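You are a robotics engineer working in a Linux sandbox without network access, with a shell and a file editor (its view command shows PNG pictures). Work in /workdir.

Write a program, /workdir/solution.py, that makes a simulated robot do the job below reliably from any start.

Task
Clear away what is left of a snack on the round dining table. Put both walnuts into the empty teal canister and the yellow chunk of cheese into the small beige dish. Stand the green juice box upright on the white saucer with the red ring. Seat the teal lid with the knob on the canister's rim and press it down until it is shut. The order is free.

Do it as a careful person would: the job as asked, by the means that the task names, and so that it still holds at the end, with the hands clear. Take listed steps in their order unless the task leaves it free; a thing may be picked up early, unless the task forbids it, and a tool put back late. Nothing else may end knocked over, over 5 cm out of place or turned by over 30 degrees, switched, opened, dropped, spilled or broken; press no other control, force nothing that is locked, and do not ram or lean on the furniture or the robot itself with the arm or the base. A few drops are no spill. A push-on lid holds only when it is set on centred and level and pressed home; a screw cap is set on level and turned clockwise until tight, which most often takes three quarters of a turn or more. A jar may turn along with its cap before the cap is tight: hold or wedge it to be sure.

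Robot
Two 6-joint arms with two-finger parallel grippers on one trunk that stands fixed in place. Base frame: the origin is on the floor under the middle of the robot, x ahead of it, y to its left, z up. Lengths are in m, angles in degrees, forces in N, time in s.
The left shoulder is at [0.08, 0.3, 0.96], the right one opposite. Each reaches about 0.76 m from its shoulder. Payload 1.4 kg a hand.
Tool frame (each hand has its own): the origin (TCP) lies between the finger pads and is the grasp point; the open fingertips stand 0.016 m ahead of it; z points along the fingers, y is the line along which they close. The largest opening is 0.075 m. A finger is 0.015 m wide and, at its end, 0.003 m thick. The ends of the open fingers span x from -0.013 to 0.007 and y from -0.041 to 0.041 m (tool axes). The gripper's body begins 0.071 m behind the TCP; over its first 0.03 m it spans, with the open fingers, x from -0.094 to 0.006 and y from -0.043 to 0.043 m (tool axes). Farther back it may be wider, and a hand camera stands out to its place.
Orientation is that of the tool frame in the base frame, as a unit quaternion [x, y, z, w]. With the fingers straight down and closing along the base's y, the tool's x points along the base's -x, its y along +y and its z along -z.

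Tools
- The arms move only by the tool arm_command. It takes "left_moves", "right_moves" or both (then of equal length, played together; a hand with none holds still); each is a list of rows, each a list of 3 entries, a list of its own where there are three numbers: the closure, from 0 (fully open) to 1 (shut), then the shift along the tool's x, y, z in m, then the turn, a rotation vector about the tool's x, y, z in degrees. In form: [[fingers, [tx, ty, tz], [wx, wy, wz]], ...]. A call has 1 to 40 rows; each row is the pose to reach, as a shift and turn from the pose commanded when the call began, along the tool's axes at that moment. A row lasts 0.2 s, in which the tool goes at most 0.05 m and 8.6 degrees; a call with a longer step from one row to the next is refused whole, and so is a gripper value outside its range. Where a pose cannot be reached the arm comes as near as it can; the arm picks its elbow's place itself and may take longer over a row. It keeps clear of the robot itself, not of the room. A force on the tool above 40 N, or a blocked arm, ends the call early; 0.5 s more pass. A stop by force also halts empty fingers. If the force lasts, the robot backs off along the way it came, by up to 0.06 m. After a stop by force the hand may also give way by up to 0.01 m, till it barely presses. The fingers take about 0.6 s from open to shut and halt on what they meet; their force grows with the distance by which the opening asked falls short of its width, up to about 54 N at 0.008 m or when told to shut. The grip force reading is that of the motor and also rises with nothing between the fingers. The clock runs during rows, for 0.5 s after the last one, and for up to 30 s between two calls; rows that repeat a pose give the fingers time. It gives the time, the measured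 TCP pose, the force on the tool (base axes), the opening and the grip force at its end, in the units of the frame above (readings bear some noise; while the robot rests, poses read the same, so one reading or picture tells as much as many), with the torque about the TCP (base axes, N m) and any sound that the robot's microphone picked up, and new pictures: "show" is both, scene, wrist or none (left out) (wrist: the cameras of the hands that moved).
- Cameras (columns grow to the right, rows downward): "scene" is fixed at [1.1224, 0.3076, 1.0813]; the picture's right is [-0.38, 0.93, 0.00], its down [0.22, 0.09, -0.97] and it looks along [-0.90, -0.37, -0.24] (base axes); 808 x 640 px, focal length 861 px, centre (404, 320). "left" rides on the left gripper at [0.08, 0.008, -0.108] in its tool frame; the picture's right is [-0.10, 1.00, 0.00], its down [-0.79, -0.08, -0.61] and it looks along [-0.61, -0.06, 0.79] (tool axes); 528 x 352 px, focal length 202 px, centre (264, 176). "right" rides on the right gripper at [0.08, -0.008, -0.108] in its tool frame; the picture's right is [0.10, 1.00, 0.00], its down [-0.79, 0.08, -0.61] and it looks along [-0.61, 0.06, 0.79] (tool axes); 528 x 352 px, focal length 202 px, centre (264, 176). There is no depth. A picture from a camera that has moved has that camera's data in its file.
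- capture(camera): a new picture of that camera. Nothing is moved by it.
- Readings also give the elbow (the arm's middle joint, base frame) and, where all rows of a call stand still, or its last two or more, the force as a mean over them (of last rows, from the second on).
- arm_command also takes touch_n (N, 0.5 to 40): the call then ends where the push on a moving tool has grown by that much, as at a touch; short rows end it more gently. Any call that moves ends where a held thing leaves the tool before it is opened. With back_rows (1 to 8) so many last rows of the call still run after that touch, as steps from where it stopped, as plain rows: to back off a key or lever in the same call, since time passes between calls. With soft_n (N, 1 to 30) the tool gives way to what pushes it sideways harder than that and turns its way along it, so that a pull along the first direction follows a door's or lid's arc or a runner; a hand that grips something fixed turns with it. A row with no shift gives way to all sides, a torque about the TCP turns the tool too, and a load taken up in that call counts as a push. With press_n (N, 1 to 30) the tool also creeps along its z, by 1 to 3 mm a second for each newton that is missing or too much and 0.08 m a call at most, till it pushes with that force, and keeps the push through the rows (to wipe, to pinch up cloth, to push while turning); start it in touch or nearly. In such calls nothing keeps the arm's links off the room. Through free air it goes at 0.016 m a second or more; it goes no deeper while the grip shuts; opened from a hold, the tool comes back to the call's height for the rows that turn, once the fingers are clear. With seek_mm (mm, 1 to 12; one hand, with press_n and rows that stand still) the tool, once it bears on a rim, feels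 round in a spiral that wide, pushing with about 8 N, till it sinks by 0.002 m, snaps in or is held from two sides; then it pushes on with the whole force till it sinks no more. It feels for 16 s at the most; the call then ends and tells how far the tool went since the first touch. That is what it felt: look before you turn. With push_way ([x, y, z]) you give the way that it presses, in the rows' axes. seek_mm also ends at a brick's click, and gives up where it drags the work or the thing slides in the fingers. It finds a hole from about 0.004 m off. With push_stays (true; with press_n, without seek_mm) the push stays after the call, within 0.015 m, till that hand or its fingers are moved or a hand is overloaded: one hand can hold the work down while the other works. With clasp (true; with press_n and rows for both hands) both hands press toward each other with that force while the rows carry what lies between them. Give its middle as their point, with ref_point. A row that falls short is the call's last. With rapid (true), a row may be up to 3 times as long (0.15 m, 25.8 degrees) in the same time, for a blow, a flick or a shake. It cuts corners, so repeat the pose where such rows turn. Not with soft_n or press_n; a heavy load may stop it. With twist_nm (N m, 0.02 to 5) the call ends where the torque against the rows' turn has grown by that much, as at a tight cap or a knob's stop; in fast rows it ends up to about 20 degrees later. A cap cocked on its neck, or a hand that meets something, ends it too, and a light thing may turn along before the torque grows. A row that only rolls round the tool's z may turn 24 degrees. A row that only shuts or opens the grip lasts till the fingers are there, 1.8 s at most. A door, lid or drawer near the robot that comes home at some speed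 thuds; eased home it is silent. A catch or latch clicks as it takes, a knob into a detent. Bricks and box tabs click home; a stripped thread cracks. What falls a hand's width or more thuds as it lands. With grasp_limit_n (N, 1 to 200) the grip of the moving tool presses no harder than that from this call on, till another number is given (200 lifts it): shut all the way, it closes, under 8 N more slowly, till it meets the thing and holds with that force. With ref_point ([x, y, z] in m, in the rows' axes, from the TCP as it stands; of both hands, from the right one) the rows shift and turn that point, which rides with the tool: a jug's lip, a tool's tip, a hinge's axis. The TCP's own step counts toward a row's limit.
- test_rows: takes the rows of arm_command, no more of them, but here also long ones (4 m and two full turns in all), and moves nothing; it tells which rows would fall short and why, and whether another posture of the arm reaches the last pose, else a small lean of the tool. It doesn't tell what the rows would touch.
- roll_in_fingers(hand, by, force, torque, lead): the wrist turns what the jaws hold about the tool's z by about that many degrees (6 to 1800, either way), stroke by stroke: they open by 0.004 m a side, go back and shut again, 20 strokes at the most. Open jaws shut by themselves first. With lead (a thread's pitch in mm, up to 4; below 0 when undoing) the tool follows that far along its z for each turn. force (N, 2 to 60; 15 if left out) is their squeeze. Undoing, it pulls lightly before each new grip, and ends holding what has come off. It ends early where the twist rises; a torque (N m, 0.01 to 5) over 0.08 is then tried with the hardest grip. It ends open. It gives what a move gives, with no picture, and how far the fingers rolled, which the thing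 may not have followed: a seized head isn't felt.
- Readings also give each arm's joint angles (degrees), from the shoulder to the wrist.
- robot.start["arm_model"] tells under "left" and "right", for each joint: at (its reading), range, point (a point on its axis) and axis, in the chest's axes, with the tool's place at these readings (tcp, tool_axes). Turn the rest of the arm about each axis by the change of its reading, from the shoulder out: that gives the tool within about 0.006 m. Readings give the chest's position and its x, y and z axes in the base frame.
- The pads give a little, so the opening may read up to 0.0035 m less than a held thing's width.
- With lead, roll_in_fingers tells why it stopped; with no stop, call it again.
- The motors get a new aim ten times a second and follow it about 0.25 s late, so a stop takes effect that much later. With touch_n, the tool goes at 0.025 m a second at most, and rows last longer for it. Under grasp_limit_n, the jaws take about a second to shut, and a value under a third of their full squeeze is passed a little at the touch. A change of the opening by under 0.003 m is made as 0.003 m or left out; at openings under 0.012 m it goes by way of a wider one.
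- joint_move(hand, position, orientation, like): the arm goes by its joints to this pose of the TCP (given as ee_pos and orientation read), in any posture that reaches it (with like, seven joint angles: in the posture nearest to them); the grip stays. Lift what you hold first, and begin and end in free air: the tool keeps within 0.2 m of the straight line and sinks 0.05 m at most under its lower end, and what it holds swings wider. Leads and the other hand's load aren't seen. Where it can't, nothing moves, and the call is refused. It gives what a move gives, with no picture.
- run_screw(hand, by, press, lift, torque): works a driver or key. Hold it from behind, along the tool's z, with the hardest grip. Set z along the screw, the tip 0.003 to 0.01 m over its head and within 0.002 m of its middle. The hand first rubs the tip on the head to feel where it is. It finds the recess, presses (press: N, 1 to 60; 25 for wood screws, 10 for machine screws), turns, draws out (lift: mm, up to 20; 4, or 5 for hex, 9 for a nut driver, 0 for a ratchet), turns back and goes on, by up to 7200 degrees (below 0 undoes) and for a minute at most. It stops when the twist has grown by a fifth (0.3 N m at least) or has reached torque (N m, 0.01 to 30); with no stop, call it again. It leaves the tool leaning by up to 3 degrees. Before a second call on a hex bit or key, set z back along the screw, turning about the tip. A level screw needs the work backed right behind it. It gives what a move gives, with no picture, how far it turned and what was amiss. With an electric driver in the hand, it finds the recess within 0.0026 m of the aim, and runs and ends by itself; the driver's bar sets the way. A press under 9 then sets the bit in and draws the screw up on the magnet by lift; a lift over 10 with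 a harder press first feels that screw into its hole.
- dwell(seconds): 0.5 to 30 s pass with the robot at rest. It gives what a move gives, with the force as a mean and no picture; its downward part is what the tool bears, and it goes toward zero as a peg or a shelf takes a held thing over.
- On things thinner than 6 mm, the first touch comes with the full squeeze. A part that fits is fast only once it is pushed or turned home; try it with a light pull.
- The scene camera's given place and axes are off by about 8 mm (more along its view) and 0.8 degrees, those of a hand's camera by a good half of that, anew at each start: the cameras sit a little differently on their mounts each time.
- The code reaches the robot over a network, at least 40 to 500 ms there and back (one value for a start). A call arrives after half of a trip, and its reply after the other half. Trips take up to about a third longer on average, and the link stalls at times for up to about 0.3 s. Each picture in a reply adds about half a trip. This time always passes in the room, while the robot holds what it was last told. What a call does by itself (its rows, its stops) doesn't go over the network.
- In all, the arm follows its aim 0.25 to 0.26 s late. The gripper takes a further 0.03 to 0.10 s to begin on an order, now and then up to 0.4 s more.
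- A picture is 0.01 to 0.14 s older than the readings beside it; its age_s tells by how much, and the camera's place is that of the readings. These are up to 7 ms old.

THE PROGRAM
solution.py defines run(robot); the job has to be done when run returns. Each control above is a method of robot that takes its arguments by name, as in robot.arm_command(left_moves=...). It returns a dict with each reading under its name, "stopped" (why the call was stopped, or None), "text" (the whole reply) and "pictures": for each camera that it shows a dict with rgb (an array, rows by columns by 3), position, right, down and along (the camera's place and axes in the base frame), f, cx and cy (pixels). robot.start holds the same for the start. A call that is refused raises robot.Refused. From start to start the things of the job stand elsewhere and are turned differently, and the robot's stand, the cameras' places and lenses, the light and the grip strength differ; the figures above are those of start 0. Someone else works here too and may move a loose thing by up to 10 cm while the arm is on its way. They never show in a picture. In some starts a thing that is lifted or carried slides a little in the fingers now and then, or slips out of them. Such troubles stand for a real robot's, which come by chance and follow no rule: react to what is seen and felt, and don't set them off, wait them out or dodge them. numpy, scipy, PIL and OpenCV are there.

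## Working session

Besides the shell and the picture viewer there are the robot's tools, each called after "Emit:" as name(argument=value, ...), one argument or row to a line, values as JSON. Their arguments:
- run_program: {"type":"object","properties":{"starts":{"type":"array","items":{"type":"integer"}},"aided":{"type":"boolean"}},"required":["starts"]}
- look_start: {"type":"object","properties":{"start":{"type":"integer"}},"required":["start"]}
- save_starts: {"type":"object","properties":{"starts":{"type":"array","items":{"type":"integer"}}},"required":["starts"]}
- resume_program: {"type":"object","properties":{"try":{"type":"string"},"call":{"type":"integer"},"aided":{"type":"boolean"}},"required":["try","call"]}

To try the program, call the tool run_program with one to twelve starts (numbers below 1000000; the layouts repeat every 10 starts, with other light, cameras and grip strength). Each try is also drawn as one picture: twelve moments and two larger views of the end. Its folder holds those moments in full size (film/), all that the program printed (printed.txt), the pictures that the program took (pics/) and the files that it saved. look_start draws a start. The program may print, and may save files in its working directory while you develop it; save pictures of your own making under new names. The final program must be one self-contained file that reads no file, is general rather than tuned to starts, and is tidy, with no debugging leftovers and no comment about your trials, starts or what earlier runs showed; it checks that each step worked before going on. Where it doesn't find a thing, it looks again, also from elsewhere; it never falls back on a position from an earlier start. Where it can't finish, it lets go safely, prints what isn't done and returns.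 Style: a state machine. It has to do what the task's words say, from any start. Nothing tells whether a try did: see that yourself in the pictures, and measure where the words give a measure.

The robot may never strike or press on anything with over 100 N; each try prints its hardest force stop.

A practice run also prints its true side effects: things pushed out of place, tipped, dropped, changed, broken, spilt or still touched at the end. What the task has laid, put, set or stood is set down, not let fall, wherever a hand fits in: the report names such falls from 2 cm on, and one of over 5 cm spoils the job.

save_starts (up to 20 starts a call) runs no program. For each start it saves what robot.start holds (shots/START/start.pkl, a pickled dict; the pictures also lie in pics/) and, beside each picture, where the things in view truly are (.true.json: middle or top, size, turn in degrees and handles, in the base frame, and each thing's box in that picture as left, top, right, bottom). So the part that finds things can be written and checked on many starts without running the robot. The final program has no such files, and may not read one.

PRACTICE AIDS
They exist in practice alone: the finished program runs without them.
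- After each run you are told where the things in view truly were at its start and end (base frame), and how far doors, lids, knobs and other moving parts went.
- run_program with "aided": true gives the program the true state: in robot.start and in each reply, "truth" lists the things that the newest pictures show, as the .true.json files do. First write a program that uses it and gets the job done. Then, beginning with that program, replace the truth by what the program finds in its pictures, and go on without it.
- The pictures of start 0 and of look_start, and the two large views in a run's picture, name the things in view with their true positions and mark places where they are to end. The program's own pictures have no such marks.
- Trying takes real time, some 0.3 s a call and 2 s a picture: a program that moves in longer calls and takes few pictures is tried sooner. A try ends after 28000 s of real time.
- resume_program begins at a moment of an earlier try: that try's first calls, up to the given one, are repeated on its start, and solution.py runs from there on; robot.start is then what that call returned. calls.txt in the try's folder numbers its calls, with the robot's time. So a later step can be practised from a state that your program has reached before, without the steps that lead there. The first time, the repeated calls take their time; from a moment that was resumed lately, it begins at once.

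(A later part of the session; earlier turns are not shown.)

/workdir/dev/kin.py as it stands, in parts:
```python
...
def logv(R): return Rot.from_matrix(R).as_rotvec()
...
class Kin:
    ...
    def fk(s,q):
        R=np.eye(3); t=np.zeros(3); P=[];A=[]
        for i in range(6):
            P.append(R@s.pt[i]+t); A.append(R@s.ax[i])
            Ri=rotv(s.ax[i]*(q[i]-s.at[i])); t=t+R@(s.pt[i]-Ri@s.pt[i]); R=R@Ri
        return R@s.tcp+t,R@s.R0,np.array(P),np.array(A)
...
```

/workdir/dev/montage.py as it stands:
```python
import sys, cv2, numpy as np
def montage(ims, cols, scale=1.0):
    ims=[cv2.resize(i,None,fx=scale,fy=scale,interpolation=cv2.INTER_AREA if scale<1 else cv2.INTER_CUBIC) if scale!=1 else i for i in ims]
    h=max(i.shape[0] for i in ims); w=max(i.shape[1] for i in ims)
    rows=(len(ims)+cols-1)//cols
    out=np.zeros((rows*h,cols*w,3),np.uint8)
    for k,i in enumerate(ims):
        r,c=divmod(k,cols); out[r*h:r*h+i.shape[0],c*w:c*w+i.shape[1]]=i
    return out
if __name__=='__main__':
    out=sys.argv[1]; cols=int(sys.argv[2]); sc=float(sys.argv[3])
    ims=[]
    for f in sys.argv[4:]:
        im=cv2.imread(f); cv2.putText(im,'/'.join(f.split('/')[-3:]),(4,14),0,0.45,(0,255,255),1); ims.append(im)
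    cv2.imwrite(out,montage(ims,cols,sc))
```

```bash
cd /workdir; python3 dev/montage.py dev/m2.png 4 0.9 $(ls runs/002_start0/pics/*left.png | sed -n '2,11p') $(ls runs/002_start0/pics/*right.png | sed -n '2,11p'); python3 - <<'EOF'
import pickle,numpy as np,sys
sys.path.insert(0,'dev'); from kin import *
np.set_printoptions(precision=2,suppress=True,linewidth=200)
L=pickle.load(open('runs/002_start0/log.pkl','rb'))
print(L[1]['truth'], L[1]['taken'])
ks={h:Kin(L[0],h) for h in ('left','right')}
for c in L[1:-1:3]:
    h,p,R,q=c['cmd']; r=c['move']; qm=np.radians(np.array(r[h+'_joint angles'])[J])
    pm=np.array(r[h+'_ee_pos']); Rm=Rot.from_quat(r[h+'_orientation']).as_matrix()
    pf,Rf,_,_=ks[h].fk(qm); pic=c['pictures'][h]
    print(h[0],'meas-cmd',(pm-p)*1e3,np.degrees(logv(Rm@R.T)),'dq',np.degrees(qm-q),'fk-meas',(pf-pm)*1e3,np.degrees(logv(Rf@Rm.T)),'cam',Rm.T@(pic['position']-pm)*1e3)
EOF
```

```text
[{'name': 'walnut', 'centre': [0.424, 0.069, 0.755], 'size': [0.039, 0.032, 0.029], 'yaw': 145.0, 'tilt': 0, 'foot_top_z': [0.74, 0.769]}, {'name': 'canister', 'centre': [0.477, 0.161, 0.807], 'size': [0.106, 0.106, 0.135], 'yaw': 44.0, 'tilt': 0, 'foot_top_z': [0.74, 0.875]}, {'name': 'walnut', 'centre': [0.631, -0.086, 0.754], 'size': [0.038, 0.031, 0.028], 'yaw': -94.0, 'tilt': 0, 'foot_top_z': [0.74, 0.768]}, {'name': 'cheese chunk', 'centre': [0.496, -0.252, 0.76], 'size': [0.034, 0.03, 0.041], 'yaw': -5.0, 'tilt': 0, 'foot_top_z': [0.74, 0.781]}, {'name': 'nut dish', 'centre': [0.426, -0.303, 0.755], 'size': [0.072, 0.068, 0.031], 'yaw': -101.0, 'tilt': 0, 'foot_top_z': [0.74, 0.771]}, {'name': 'juice box', 'centre': [0.389, -0.199, 0.799], 'size': [0.048, 0.038, 0.118], 'yaw': 165.0, 'tilt': 0, 'foot_top_z': [0.74, 0.858]}, {'name': 'saucer', 'centre': [0.367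, -0.039, 0.749], 'size': [0.136, 0.136, 0.018], 'yaw': 59.0, 'tilt': 0, 'foot_top_z': [0.74, 0.758]}, {'name': 'lid', 'centre': [0.389, -0.199, 0.856], 'size': [0.027, 0.027, 0.011], 'yaw': 165.0, 'tilt': 0, 'foot_top_z': [0.85, 0.861]}, {'name': 'lid', 'centre': [0.593, 0.246, 0.762], 'size': [0.112, 0.112, 0.044], 'yaw': -45.0, 'tilt': 0, 'foot_top_z': [0.74, 0.784], 'handles': [[0.593, 0.246, 0.779]]}, {'name': 'starched lace doily', 'centre': [0.688, -0.245, 0.741], 'size': [0.122, 0.122, 0.002], 'yaw': -53.0, 'tilt': 0, 'foot_top_z': [0.74, 0.742]}, {'name': 'crystal paperweight', 'centre': [0.701, -0.235, 0.782], 'size': [0.072, 0.072, 0.08], 'yaw': -52.0, 'tilt': 0, 'foot_top_z': [0.742, 0.822]}] 
l meas-cmd [-0.25 -0.79  2.27] [-0.28 -0.45 -0.28] dq [-0.01 -0.58  0.28 -0.23 -0.26 -0.32] fk-meas [-0.04  0.25  0.13] [ 0.12 -0.07 -0.05] cam [  79.43    8.6  -107.28]
l meas-cmd [-1.02 -1.    2.72] [-0.34 -0.36 -0.34] dq [ 0.06 -0.88  0.86 -0.66 -0.09 -0.22] fk-meas [0.65 0.56 0.8 ] [-0.1  -0.15  0.05] cam [  80.23    8.5  -108.57]
l meas-cmd [ 3.13 -1.04 -0.3 ] [-0.01 -0.19 -0.56] dq [ 0.24  0.52 -0.34 -0.31 -0.13 -0.27] fk-meas [-0.18 -0.17 -0.13] [-0.05  0.09  0.02] cam [  79.7     8.25 -107.66]
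l meas-cmd [ 2.84 -1.41 -0.48] [ 0.22 -0.38  0.1 ] dq [ 0.18  0.49 -0.4  -0.29  0.47  0.08] fk-meas [0.08 0.17 0.14] [ 0.05  0.   -0.06] cam [  80.14    8.27 -108.1 ]
l meas-cmd [ 1.78 -0.75  0.64] [-0.08  0.28 -0.35] dq [ 0.11  0.72 -0.69  0.25 -0.2  -0.31] fk-meas [ 0.33 -0.24 -0.49] [-0.06  0.   -0.09] cam [  80.21    8.45 -107.44]
l meas-cmd [ 2.46 -1.4  -1.1 ] [-0.05  0.08 -0.49] dq [ 0.06  0.84 -0.88  0.14 -0.12 -0.46] fk-meas [ 0.21  0.09 -0.03] [ 0.    0.06 -0.03] cam [  79.54    7.98 -107.89]
l meas-cmd [-1.16  1.93  1.28] [ 0.1  -0.35  0.31] dq [-0.16 -0.45  0.32 -0.24  0.15  0.04] fk-meas [ 0.77 -0.41  0.3 ] [ 0.04 -0.03 -0.08] cam [  79.39    7.98 -108.28]
l meas-cmd [-0.38  0.49  6.  ] [ 0.19 -1.   -0.34] dq [ 0.19 -0.79  0.08  0.01  0.44 -0.42] fk-meas [-0.03 -0.45  0.23] [-0.1   0.   -0.04] cam [  80.23    8.11 -107.61]
r meas-cmd [2.35 0.1  3.13] [-0.41 -0.65  0.05] dq [ 0.3  -0.32 -0.39 -0.22  0.36  0.1 ] fk-meas [ 0.19 -0.    0.49] [-0.1  -0.16  0.07] cam [  80.11   -7.22 -108.03]
r meas-cmd [-0.77 -0.57  0.55] [-0.01 -0.39  0.18] dq [-0.09 -0.5   0.35 -0.3  -0.07 -0.34] fk-meas [0.37 0.14 0.1 ] [ 0.02 -0.06  0.07] cam [  79.81   -7.89 -107.61]
r meas-cmd [-0.6   0.71 -0.52] [-0.44  0.25 -0.19] dq [ 0.18  0.46 -0.51  0.59  0.3   0.18] fk-meas [ 0.08 -0.52 -0.24] [-0.08  0.08  0.12] cam [  80.78   -7.85 -106.61]
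r meas-cmd [ 2.89  0.19 -0.89] [ 0.16 -0.16  0.51] dq [ 0.2   0.54 -0.44 -0.23 -0.21 -0.33] fk-meas [0.18 0.44 0.24] [0.02 0.   0.01] cam [  80.     -7.6  -108.03]
r meas-cmd [ 1.66  0.93 -1.69] [-0.18  0.22 -0.  ] dq [ 0.04  0.64 -0.39  0.07 -0.01 -0.07] fk-meas [-0.27 -0.14 -0.  ] [0.05 0.07 0.11] cam [  80.39   -8.1  -107.73]
r meas-cmd [ 0.26 -0.69  0.46] [ 0.58 -0.41 -0.69] dq [-0.4  -0.49  0.5  -0.51 -0.35  0.35] fk-meas [ 0.13 -0.2   0.  ] [-0.04  0.05 -0.01] cam [  79.9    -7.74 -108.  ]
r meas-cmd [-0.57 -1.6   1.31] [ 0.34 -0.11  0.11] dq [-0.34 -0.45  0.43 -0.16 -0.41 -0.31] fk-meas [-0.13 -0.3  -0.54] [-0.07  0.09  0.  ] cam [  79.72   -7.76 -107.66]
```

View /workdir/dev/m2.png

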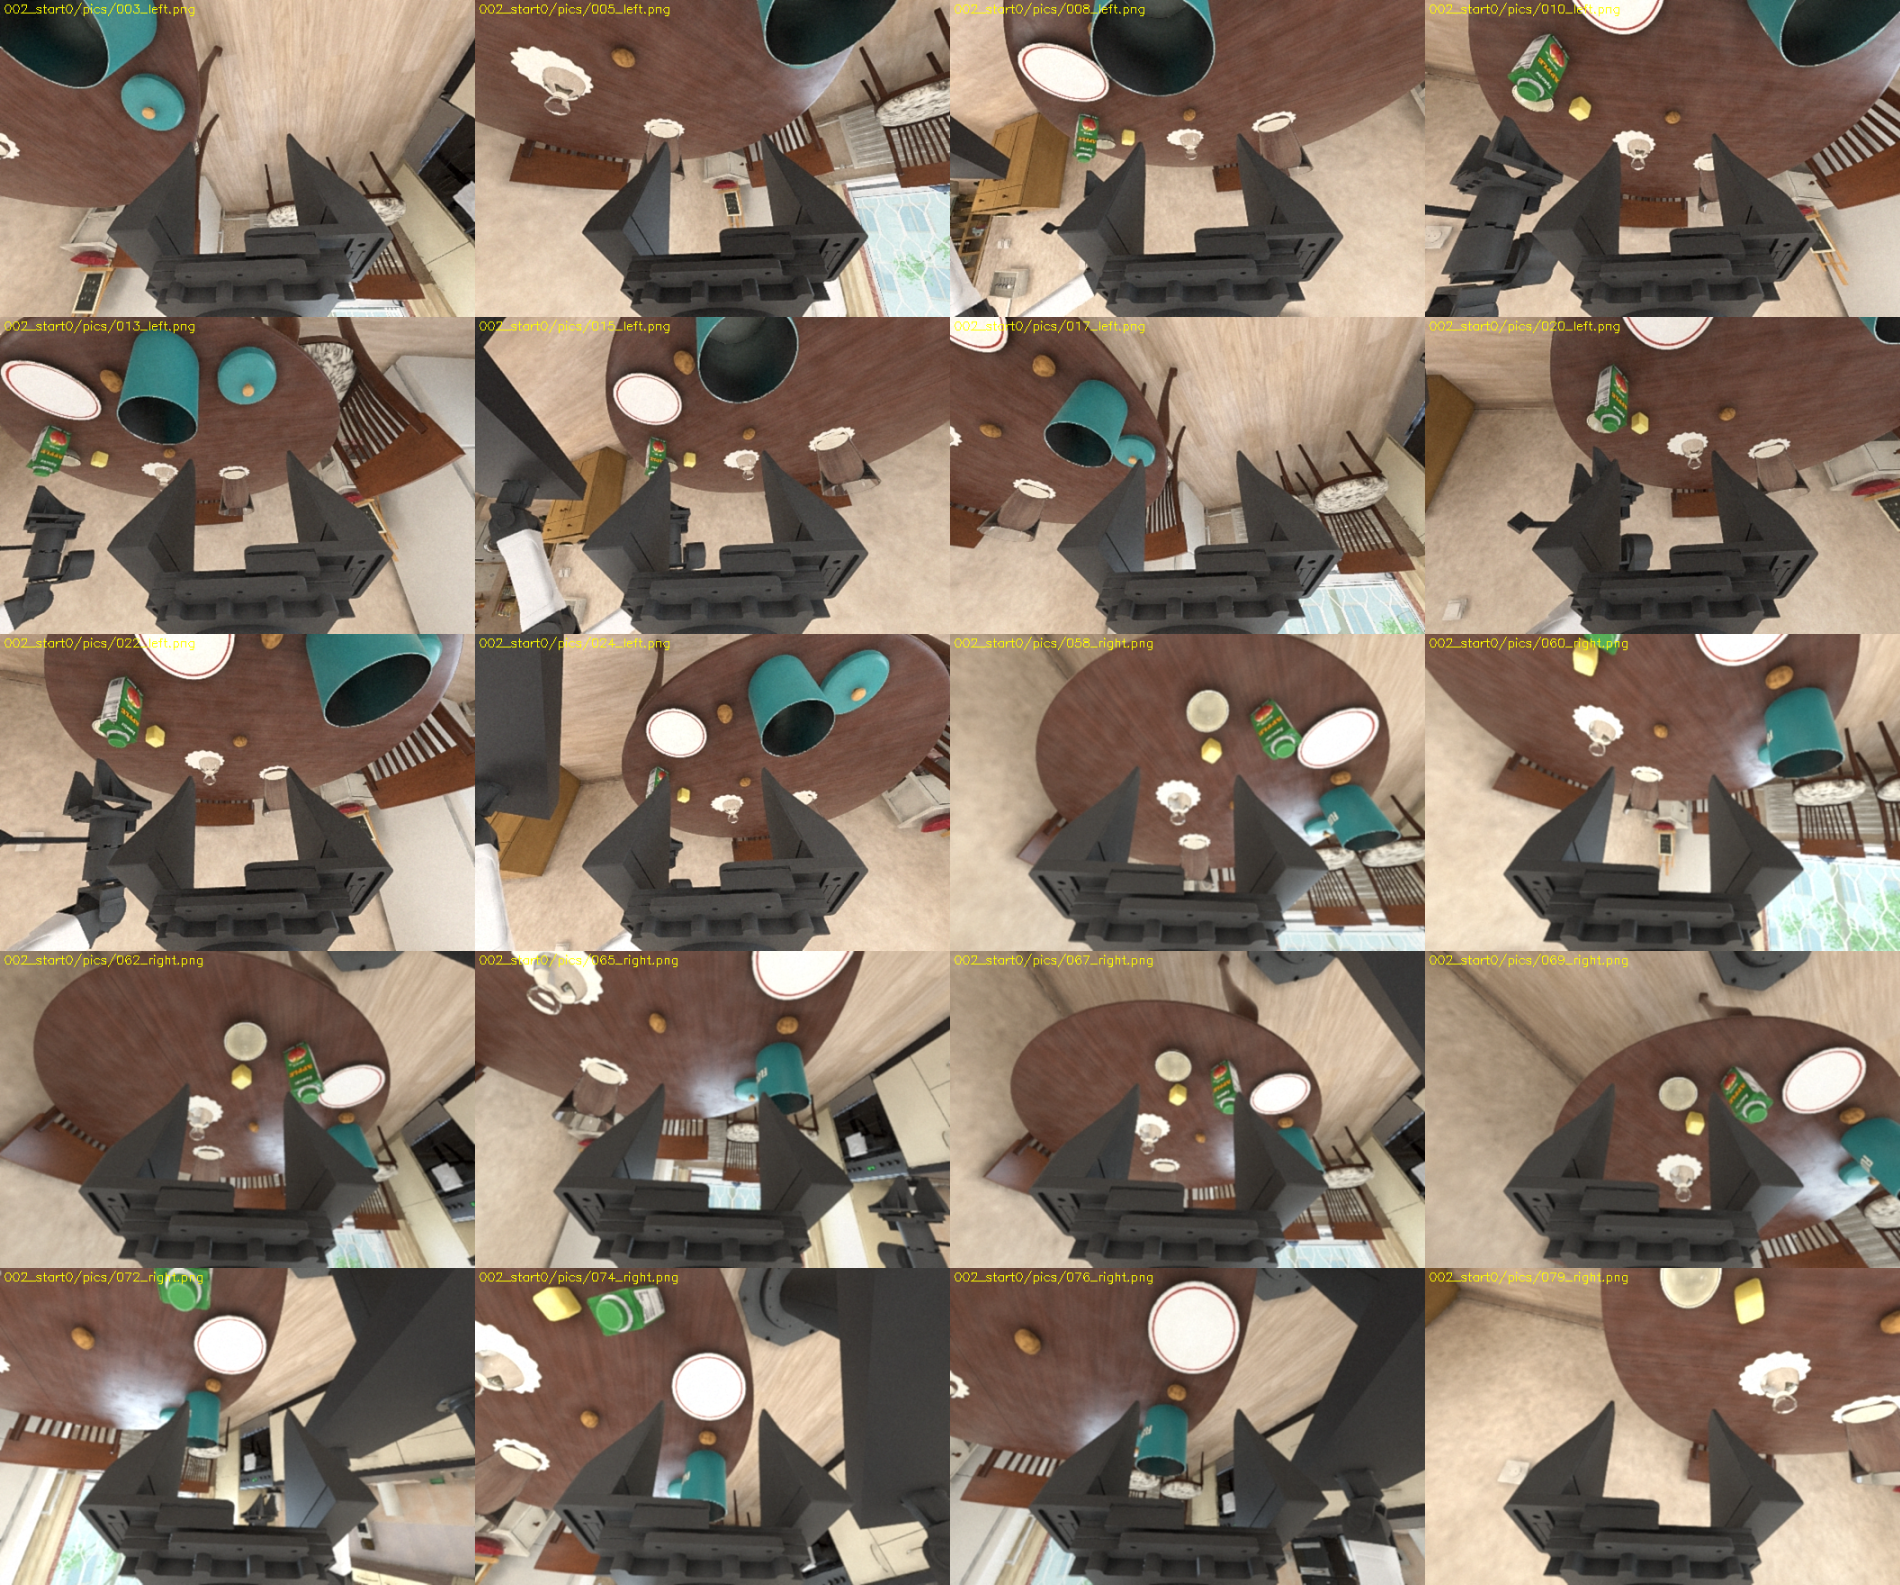

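```bash
cd /workdir; python3 - <<'EOF'
import cv2,sys,json
sys.path.insert(0,'/workdir/dev')
from montage import montage
def crop(s,cam,name,k=None,m=12,idx=0):
    t=[t for t in json.load(open(f'/workdir/shots/{s}/pics/000_{cam}.true.json'))['things'] if t['name']==name][idx]; b=t['box']
    im=cv2.imread(f'/workdir/shots/{s}/pics/000_{cam}.png')[max(b[1]-m,0):b[3]+m,max(b[0]-m,0):b[2]+m]
    k=400/max(im.shape[:2])
    return cv2.resize(im,None,fx=k,fy=k,interpolation=cv2.INTER_CUBIC)
ims=[crop(14,'scene','nut dish'),crop(5,'scene','nut dish'),crop(3,'right','nut dish'),crop(7,'scene','saucer'),
crop(16,'scene','saucer'),crop(8,'right','saucer'),crop(2,'scene','lid',idx=1),crop(16,'scene','lid',idx=1),
crop(11,'scene','juice box',m=25),crop(16,'scene','juice box',m=25),crop(0,'right','juice box'),crop(2,'right','juice box'),
crop(11,'scene','cheese chunk'),crop(10,'scene','walnut',idx=1),crop(2,'scene','canister'),crop(2,'left','canister')]
cv2.imwrite('/workdir/dev/m1.png',montage(ims,4))
EOF
```

```text
(no output)
```

View /workdir/dev/m1.png

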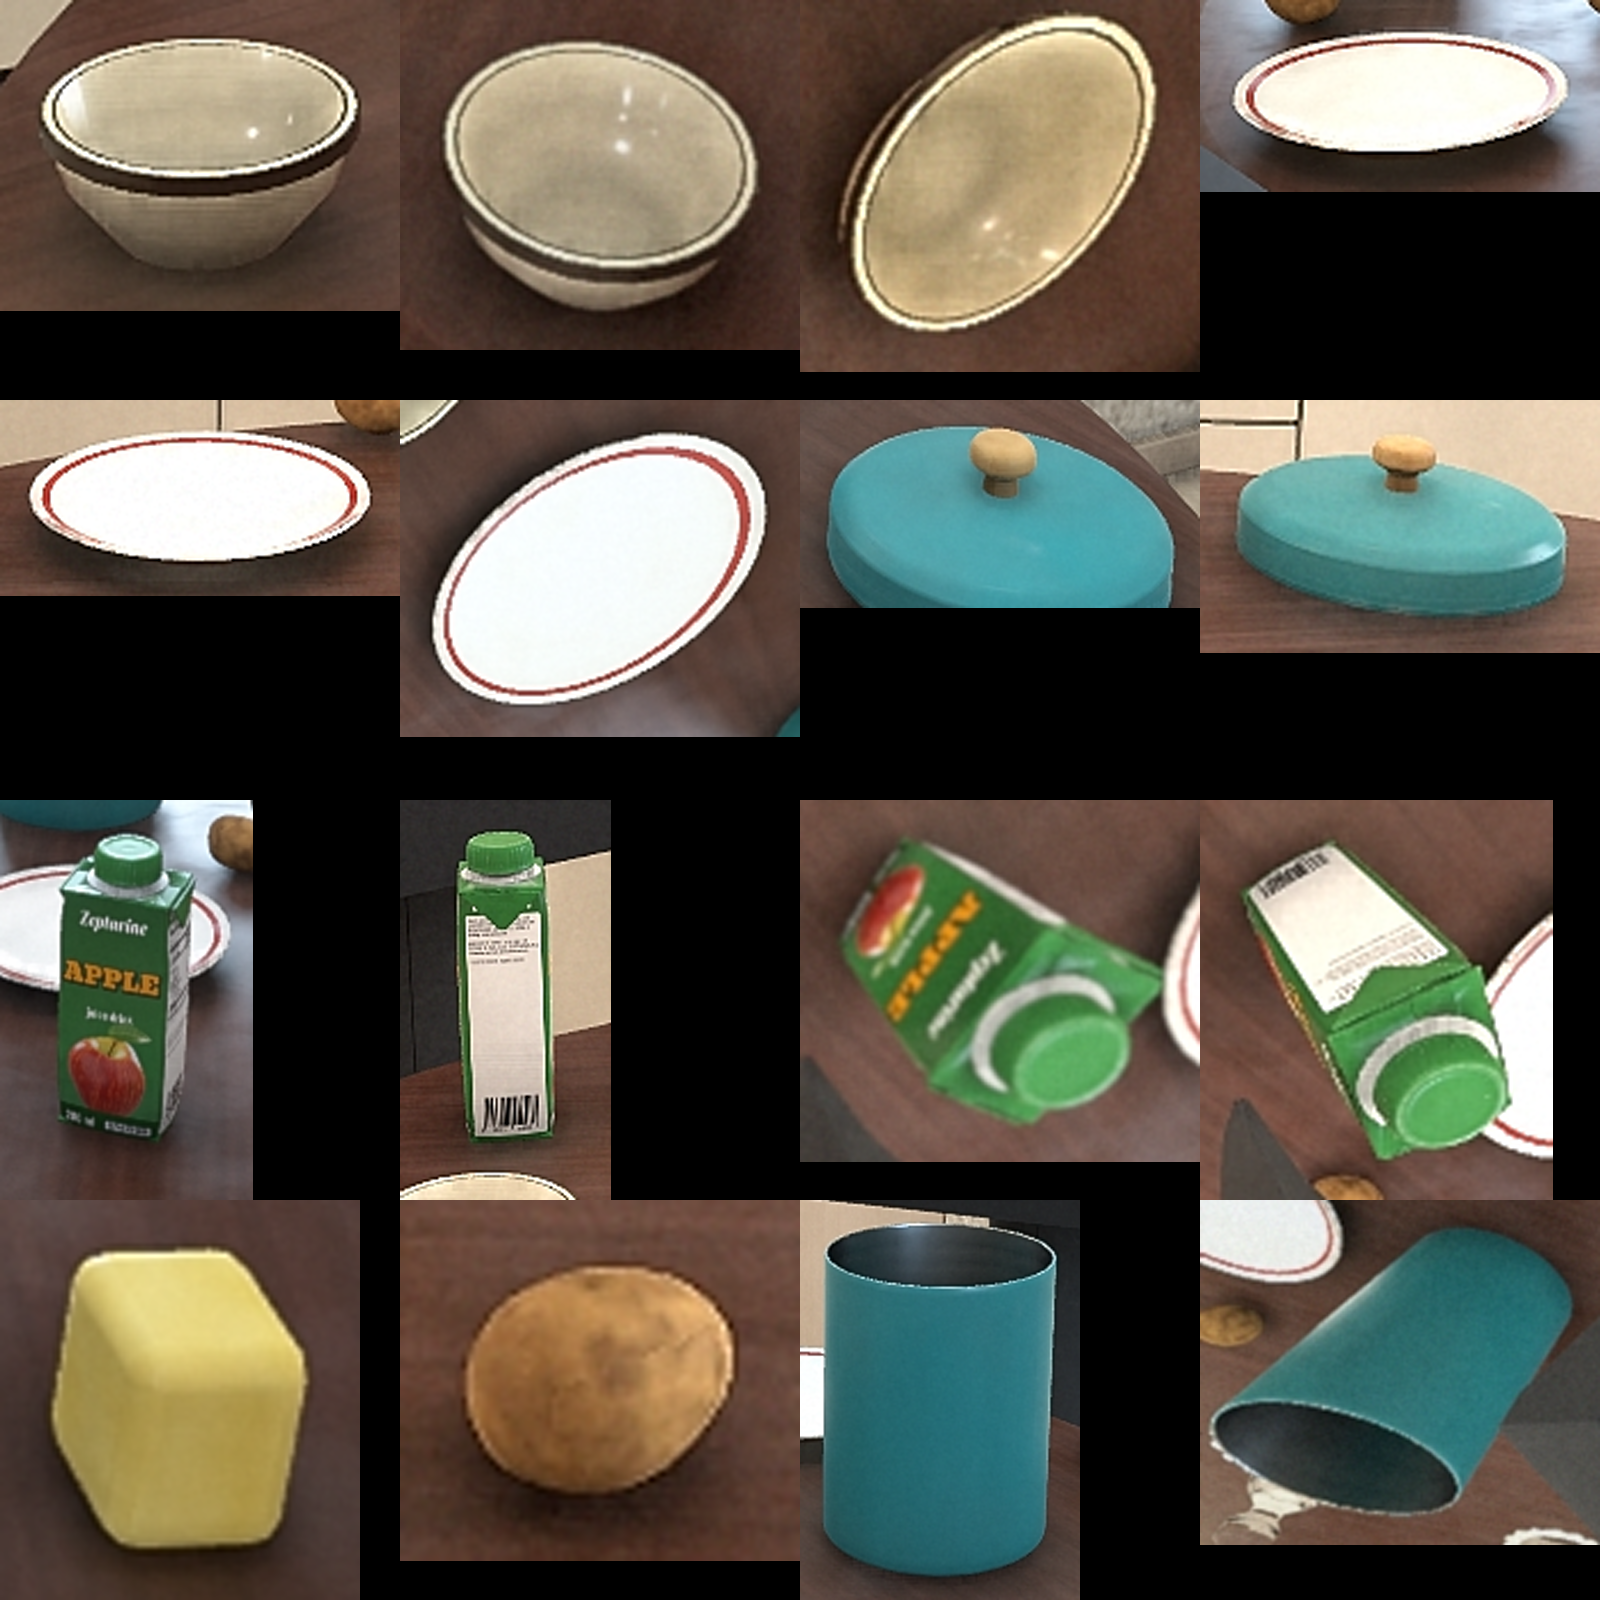

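Emit:
save_starts(
  starts=[20,21,22,23,24,25,26,27,28,29,30,31,32,33,34,35,36,37,38,39],
)

```text
shots/20: start.pkl, pics/000_scene.true.json, pics/000_right.true.json, pics/000_left.true.json
shots/21: start.pkl, pics/000_scene.true.json, pics/000_right.true.json, pics/000_left.true.json
shots/22: start.pkl, pics/000_scene.true.json, pics/000_right.true.json, pics/000_left.true.json
shots/23: start.pkl, pics/000_scene.true.json, pics/000_right.true.json, pics/000_left.true.json
shots/24: start.pkl, pics/000_scene.true.json, pics/000_right.true.json, pics/000_left.true.json
shots/25: start.pkl, pics/000_scene.true.json, pics/000_right.true.json, pics/000_left.true.json
shots/26: start.pkl, pics/000_scene.true.json, pics/000_right.true.json, pics/000_left.true.json
shots/27: start.pkl, pics/000_scene.true.json, pics/000_right.true.json, pics/000_left.true.json
shots/28: start.pkl, pics/000_scene.true.json, pics/000_right.true.json, pics/000_left.true.json
shots/29: start.pkl, pics/000_scene.true.json, pics/000_right.true.json, pics/000_left.true.json
shots/30: start.pkl, pics/000_scene.true.json, pics/000_right.true.json, pics/000_left.true.json
shots/31: start.pkl, pics/000_scene.true.json, pics/000_right.true.json, pics/000_left.true.json
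shots/32: start.pkl, pics/000_scene.true.json, pics/000_right.true.json, pics/000_left.true.json
shots/33: start.pkl, pics/000_scene.true.json, pics/000_right.true.json, pics/000_left.true.json
shots/34: start.pkl, pics/000_scene.true.json, pics/000_right.true.json, pics/000_left.true.json
shots/35: start.pkl, pics/000_scene.true.json, pics/000_right.true.json, pics/000_left.true.json
shots/36: start.pkl, pics/000_scene.true.json, pics/000_right.true.json, pics/000_left.true.json
shots/37: start.pkl, pics/000_scene.true.json, pics/000_right.true.json, pics/000_left.true.json
shots/38: start.pkl, pics/000_scene.true.json, pics/000_right.true.json, pics/000_left.true.json
shots/39: start.pkl, pics/000_scene.true.json, pics/000_right.true.json, pics/000_left.true.json
```

Emit:
save_starts(
  starts=[40,41,42,43,44,45,46,47,48,49,50,51,52,53,54,55,56,57,58,59],
)

```text
shots/40: start.pkl, pics/000_scene.true.json, pics/000_right.true.json, pics/000_left.true.json
shots/41: start.pkl, pics/000_scene.true.json, pics/000_right.true.json, pics/000_left.true.json
shots/42: start.pkl, pics/000_scene.true.json, pics/000_right.true.json, pics/000_left.true.json
shots/43: start.pkl, pics/000_scene.true.json, pics/000_right.true.json, pics/000_left.true.json
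shots/44: start.pkl, pics/000_scene.true.json, pics/000_right.true.json, pics/000_left.true.json
shots/45: start.pkl, pics/000_scene.true.json, pics/000_right.true.json, pics/000_left.true.json
shots/46: start.pkl, pics/000_scene.true.json, pics/000_right.true.json, pics/000_left.true.json
shots/47: start.pkl, pics/000_scene.true.json, pics/000_right.true.json, pics/000_left.true.json
shots/48: start.pkl, pics/000_scene.true.json, pics/000_right.true.json, pics/000_left.true.json
shots/49: start.pkl, pics/000_scene.true.json, pics/000_right.true.json, pics/000_left.true.json
shots/50: start.pkl, pics/000_scene.true.json, pics/000_right.true.json, pics/000_left.true.json
shots/51: start.pkl, pics/000_scene.true.json, pics/000_right.true.json, pics/000_left.true.json
shots/52: start.pkl, pics/000_scene.true.json, pics/000_right.true.json, pics/000_left.true.json
shots/53: start.pkl, pics/000_scene.true.json, pics/000_right.true.json, pics/000_left.true.json
shots/54: start.pkl, pics/000_scene.true.json, pics/000_right.true.json, pics/000_left.true.json
shots/55: start.pkl, pics/000_scene.true.json, pics/000_right.true.json, pics/000_left.true.json
shots/56: start.pkl, pics/000_scene.true.json, pics/000_right.true.json, pics/000_left.true.json
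shots/57: start.pkl, pics/000_scene.true.json, pics/000_right.true.json, pics/000_left.true.json
shots/58: start.pkl, pics/000_scene.true.json, pics/000_right.true.json, pics/000_left.true.json
shots/59: start.pkl, pics/000_scene.true.json, pics/000_right.true.json, pics/000_left.true.json
```

Emit:
save_starts(
  starts=[60,61,62,63,64,65,66,67,68,69,70,71,72,73,74,75,76,77,78,79],
)

```text
shots/60: start.pkl, pics/000_scene.true.json, pics/000_right.true.json, pics/000_left.true.json
shots/61: start.pkl, pics/000_scene.true.json, pics/000_right.true.json, pics/000_left.true.json
shots/62: start.pkl, pics/000_scene.true.json, pics/000_right.true.json, pics/000_left.true.json
shots/63: start.pkl, pics/000_scene.true.json, pics/000_right.true.json, pics/000_left.true.json
shots/64: start.pkl, pics/000_scene.true.json, pics/000_right.true.json, pics/000_left.true.json
shots/65: start.pkl, pics/000_scene.true.json, pics/000_right.true.json, pics/000_left.true.json
shots/66: start.pkl, pics/000_scene.true.json, pics/000_right.true.json, pics/000_left.true.json
shots/67: start.pkl, pics/000_scene.true.json, pics/000_right.true.json, pics/000_left.true.json
shots/68: start.pkl, pics/000_scene.true.json, pics/000_right.true.json, pics/000_left.true.json
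shots/69: start.pkl, pics/000_scene.true.json, pics/000_right.true.json, pics/000_left.true.json
shots/70: start.pkl, pics/000_scene.true.json, pics/000_right.true.json, pics/000_left.true.json
shots/71: start.pkl, pics/000_scene.true.json, pics/000_right.true.json, pics/000_left.true.json
shots/72: start.pkl, pics/000_scene.true.json, pics/000_right.true.json, pics/000_left.true.json
shots/73: start.pkl, pics/000_scene.true.json, pics/000_right.true.json, pics/000_left.true.json
shots/74: start.pkl, pics/000_scene.true.json, pics/000_right.true.json, pics/000_left.true.json
shots/75: start.pkl, pics/000_scene.true.json, pics/000_right.true.json, pics/000_left.true.json
shots/76: start.pkl, pics/000_scene.true.json, pics/000_right.true.json, pics/000_left.true.json
shots/77: start.pkl, pics/000_scene.true.json, pics/000_right.true.json, pics/000_left.true.json
shots/78: start.pkl, pics/000_scene.true.json, pics/000_right.true.json, pics/000_left.true.json
shots/79: start.pkl, pics/000_scene.true.json, pics/000_right.true.json, pics/000_left.true.json
```

```bash
cd /workdir; python3 - <<'EOF'
import cv2,sys
sys.path.insert(0,'/workdir/dev')
from montage import montage
ims=[]
for s in range(10,80):
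    im=cv2.resize(cv2.imread(f'shots/{s}/pics/000_right.png'),None,fx=0.5,fy=0.5,interpolation=cv2.INTER_AREA); cv2.putText(im,str(s),(4,14),0,0.5,(255,0,0),2); ims.append(im)
cv2.imwrite('dev/m2.png',montage(ims,7))
EOF
```

```text
(no output)
```

View /workdir/dev/m2.png

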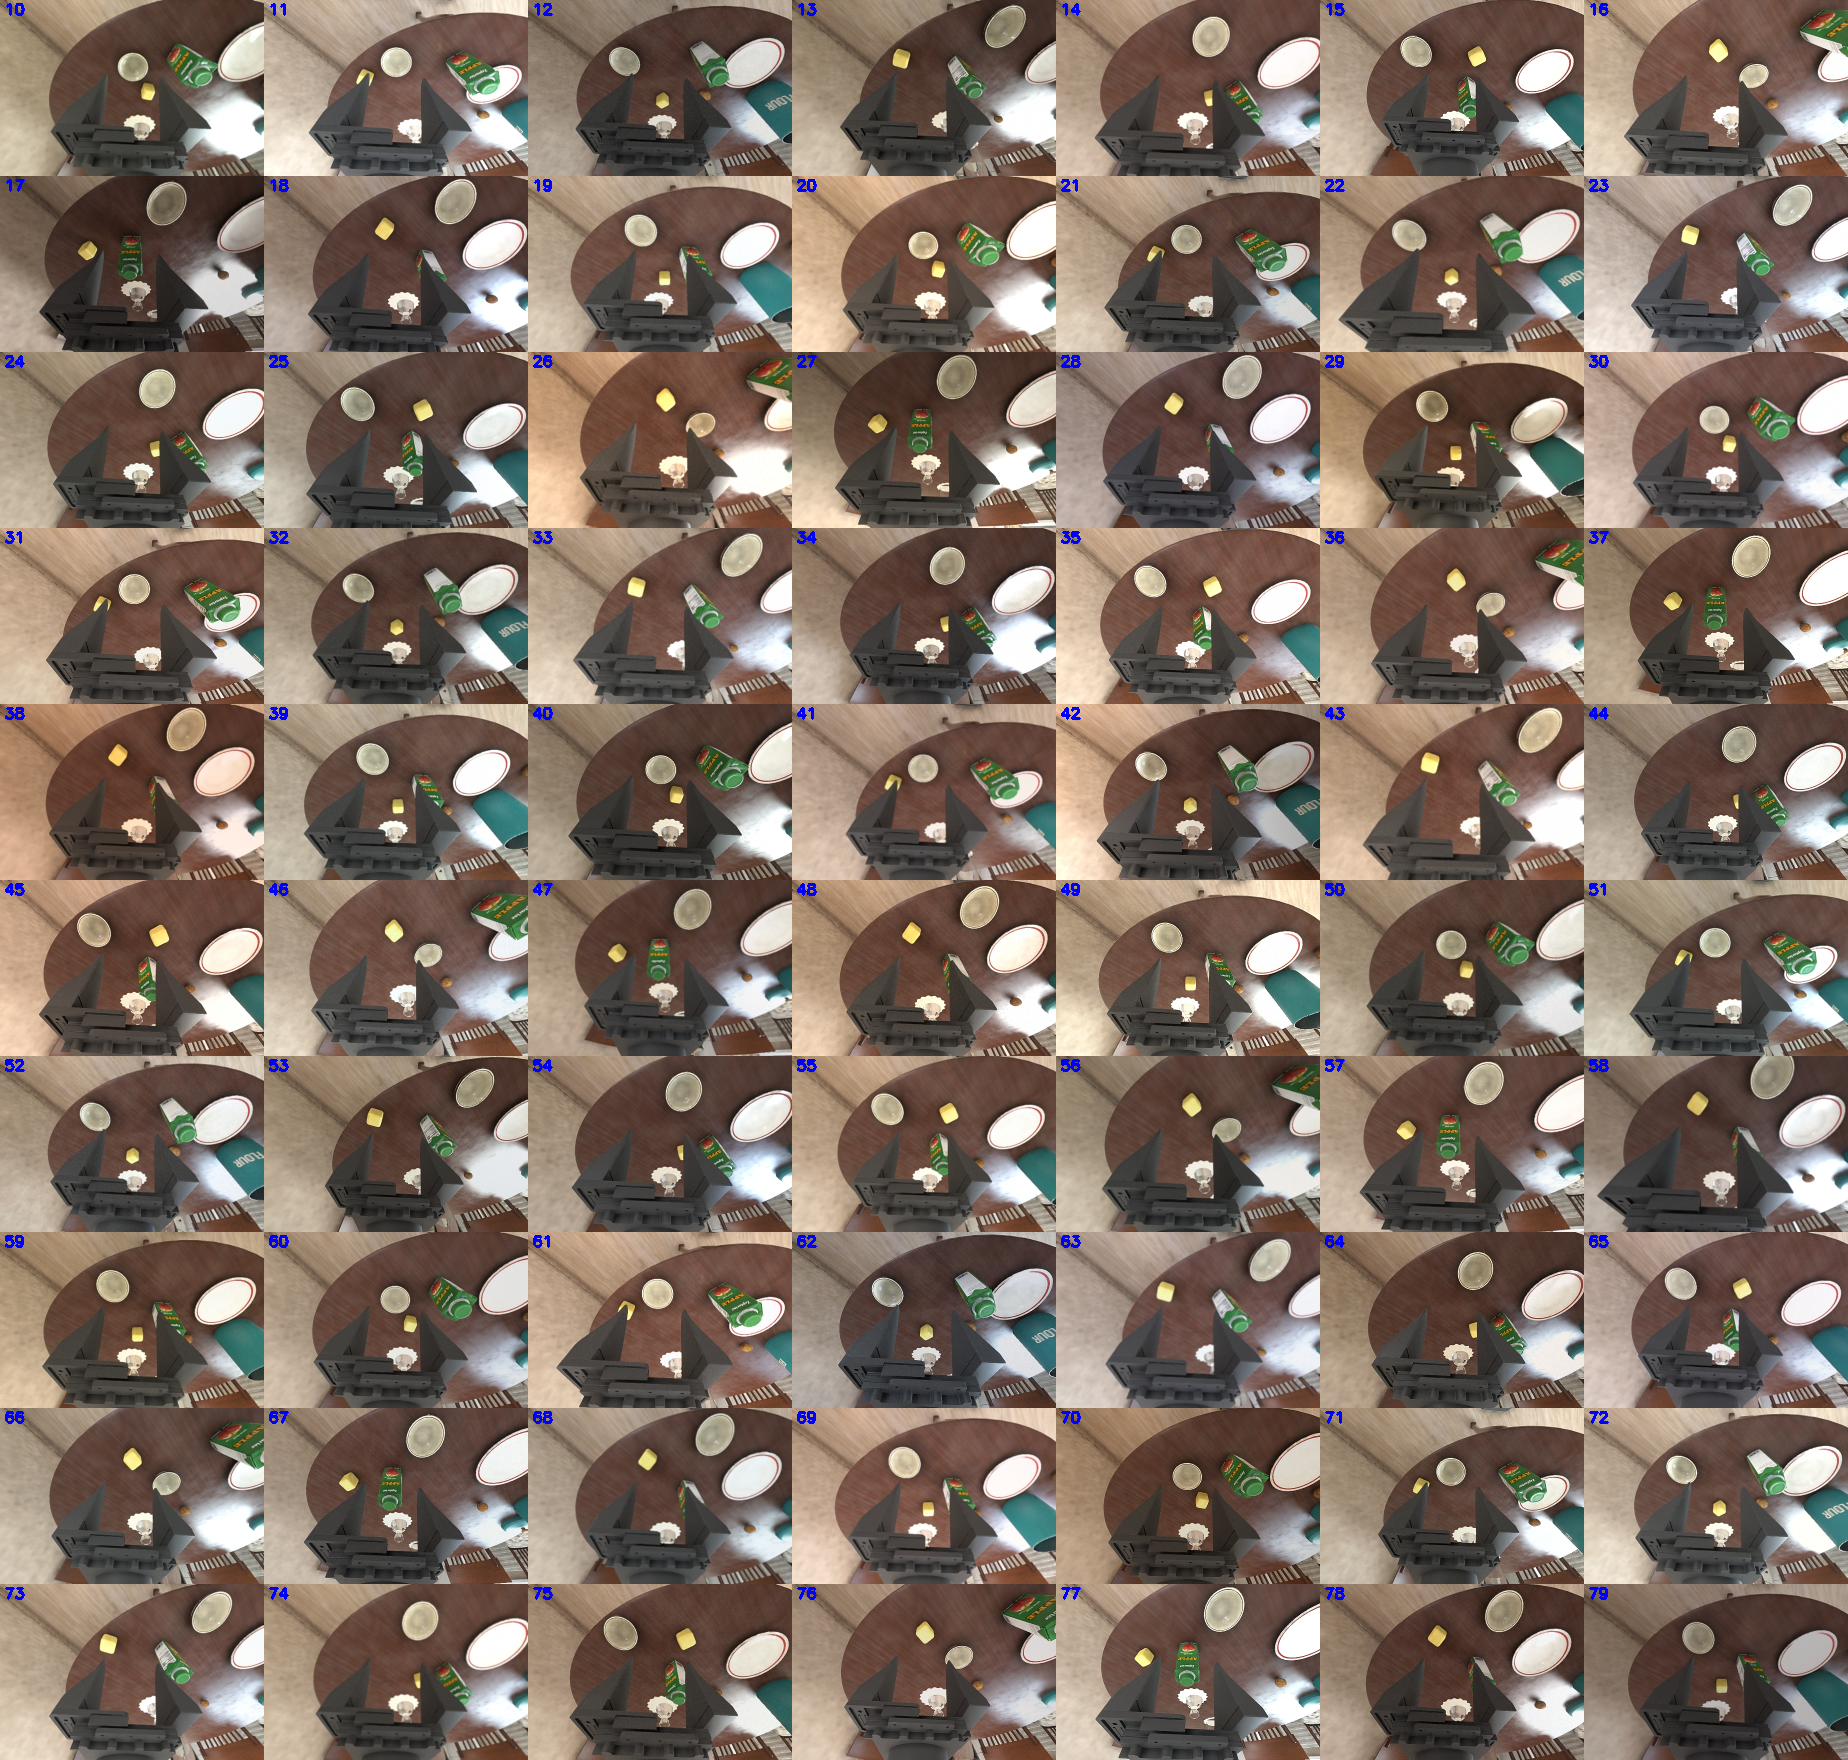

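```bash
cd /workdir; cat > dev/colstat.py <<'EOF'
import cv2,json,numpy as np
from collections import defaultdict
np.set_printoptions(precision=2,suppress=True,linewidth=200)
S=defaultdict(list); pts=defaultdict(list)
for s in range(80):
  for cam in ('left','right'):
    im=cv2.imread(f'shots/{s}/pics/000_{cam}.png')[...,::-1].astype(np.float32)
    im=cv2.GaussianBlur(im,(0,0),0.8)
    grey=np.median(im[295:330,200:330].reshape(-1,3),0)
    lg=np.log(grey+3); S['grey'].append([lg[0]-lg[1],lg[2]-lg[1],lg[1]])
    L=np.log(im+3)-(lg-lg[1]); F=np.dstack([L[...,0]-L[...,1],L[...,2]-L[...,1],L[...,1]-lg[1]])
    tb=(F[40:120,150:260] if cam=='right' else F[90:170,60:90]).reshape(-1,3)
    S['table_'+cam].append(np.median(tb,0))
    if cam=='left': S['floor'].append(np.median(F[20:100,300:450].reshape(-1,3),0))
    for t in json.load(open(f'shots/{s}/pics/000_{cam}.true.json'))['things']:
        b=t['box']; n=t['name']
        if n=='lid' and t['size'][0]<0.05: n='cap'
        cx,cy=(b[0]+b[2])//2,(b[1]+b[3])//2; w=max(2,(b[2]-b[0])//5); h=max(2,(b[3]-b[1])//5)
        if cy>215 or b[0]<2 or b[2]>526: continue
        f=F[cy-h:cy+h,cx-w:cx+w].reshape(-1,3); m=np.median(f,0)
        if abs(m[0])<0.08 and abs(m[1])<0.08 and m[2]<0.6: continue
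        S[n].append(m)
for k,v in S.items():
    v=np.array(v); print(k.ljust(20),len(v),'u',np.percentile(v[:,0],[2,15,50,85,98]),'v',np.percentile(v[:,1],[2,15,50,85,98]),'l',np.percentile(v[:,2],[2,15,50,85,98]))
EOF
python3 dev/colstat.py
```

```text
Traceback (most recent call last):
  File "/workdir/dev/colstat.py", line 16, in <module>
    b=t['box']; n=t['name']
      ~^^^^^^^
KeyError: 'box'
```

```bash
cd /workdir; sed -i "s/        b=t\['box'\]; n=t\['name'\]/        if 'box' not in t: continue\n        b=t['box']; n=t['name']/" dev/colstat.py; python3 dev/colstat.py
```

```text
grey                 160 u [-0.05 -0.02  0.02  0.05  0.11] v [-0.12 -0.07 -0.03  0.01  0.07] l [3.83 4.02 4.16 4.29 4.37]
table_left           80 u [-0.04  0.    0.3   0.31  0.33] v [-0.13 -0.13 -0.11 -0.01  0.05] l [-0.1  -0.03  0.06  1.22  1.49]
floor                80 u [0.04 0.06 0.09 0.11 0.12] v [-0.13 -0.12 -0.1  -0.07 -0.05] l [0.89 1.   1.11 1.25 1.36]
walnut               120 u [0.22 0.27 0.3  0.32 0.34] v [-0.53 -0.51 -0.49 -0.44 -0.36] l [0.3  0.45 0.59 0.73 0.94]
canister             32 u [-0.83 -0.79 -0.76 -0.71 -0.65] v [-0.    0.01  0.02  0.03  0.03] l [0.48 0.52 0.59 0.7  0.72]
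lid                  33 u [-0.7  -0.68 -0.65 -0.64 -0.63] v [0.01 0.02 0.04 0.05 0.07] l [0.77 0.83 0.87 0.95 1.05]
table_right          80 u [0.12 0.14 0.29 0.33 0.35] v [-0.16 -0.15 -0.13 -0.12 -0.11] l [-0.03  0.04  0.17  0.71  0.91]
cheese chunk         80 u [-0.07  0.    0.07  0.12  0.14] v [-0.69 -0.65 -0.55 -0.44 -0.23] l [0.23 0.99 1.21 1.33 1.45]
nut dish             80 u [0.02 0.03 0.04 0.05 0.07] v [-0.19 -0.16 -0.15 -0.13 -0.12] l [0.71 0.85 0.94 1.03 1.13]
juice box            63 u [-0.6  -0.5  -0.39 -0.12  0.  ] v [-0.75 -0.73 -0.59 -0.33 -0.09] l [0.17 0.36 0.45 0.65 0.78]
cap                  40 u [-0.68 -0.63 -0.59 -0.47 -0.38] v [-0.59 -0.57 -0.49 -0.3  -0.17] l [0.61 0.75 0.89 0.99 1.16]
saucer               53 u [-0.44 -0.08 -0.02  0.    0.03] v [-0.25 -0.06 -0.    0.03  0.06] l [0.95 1.16 1.36 1.45 1.58]
```

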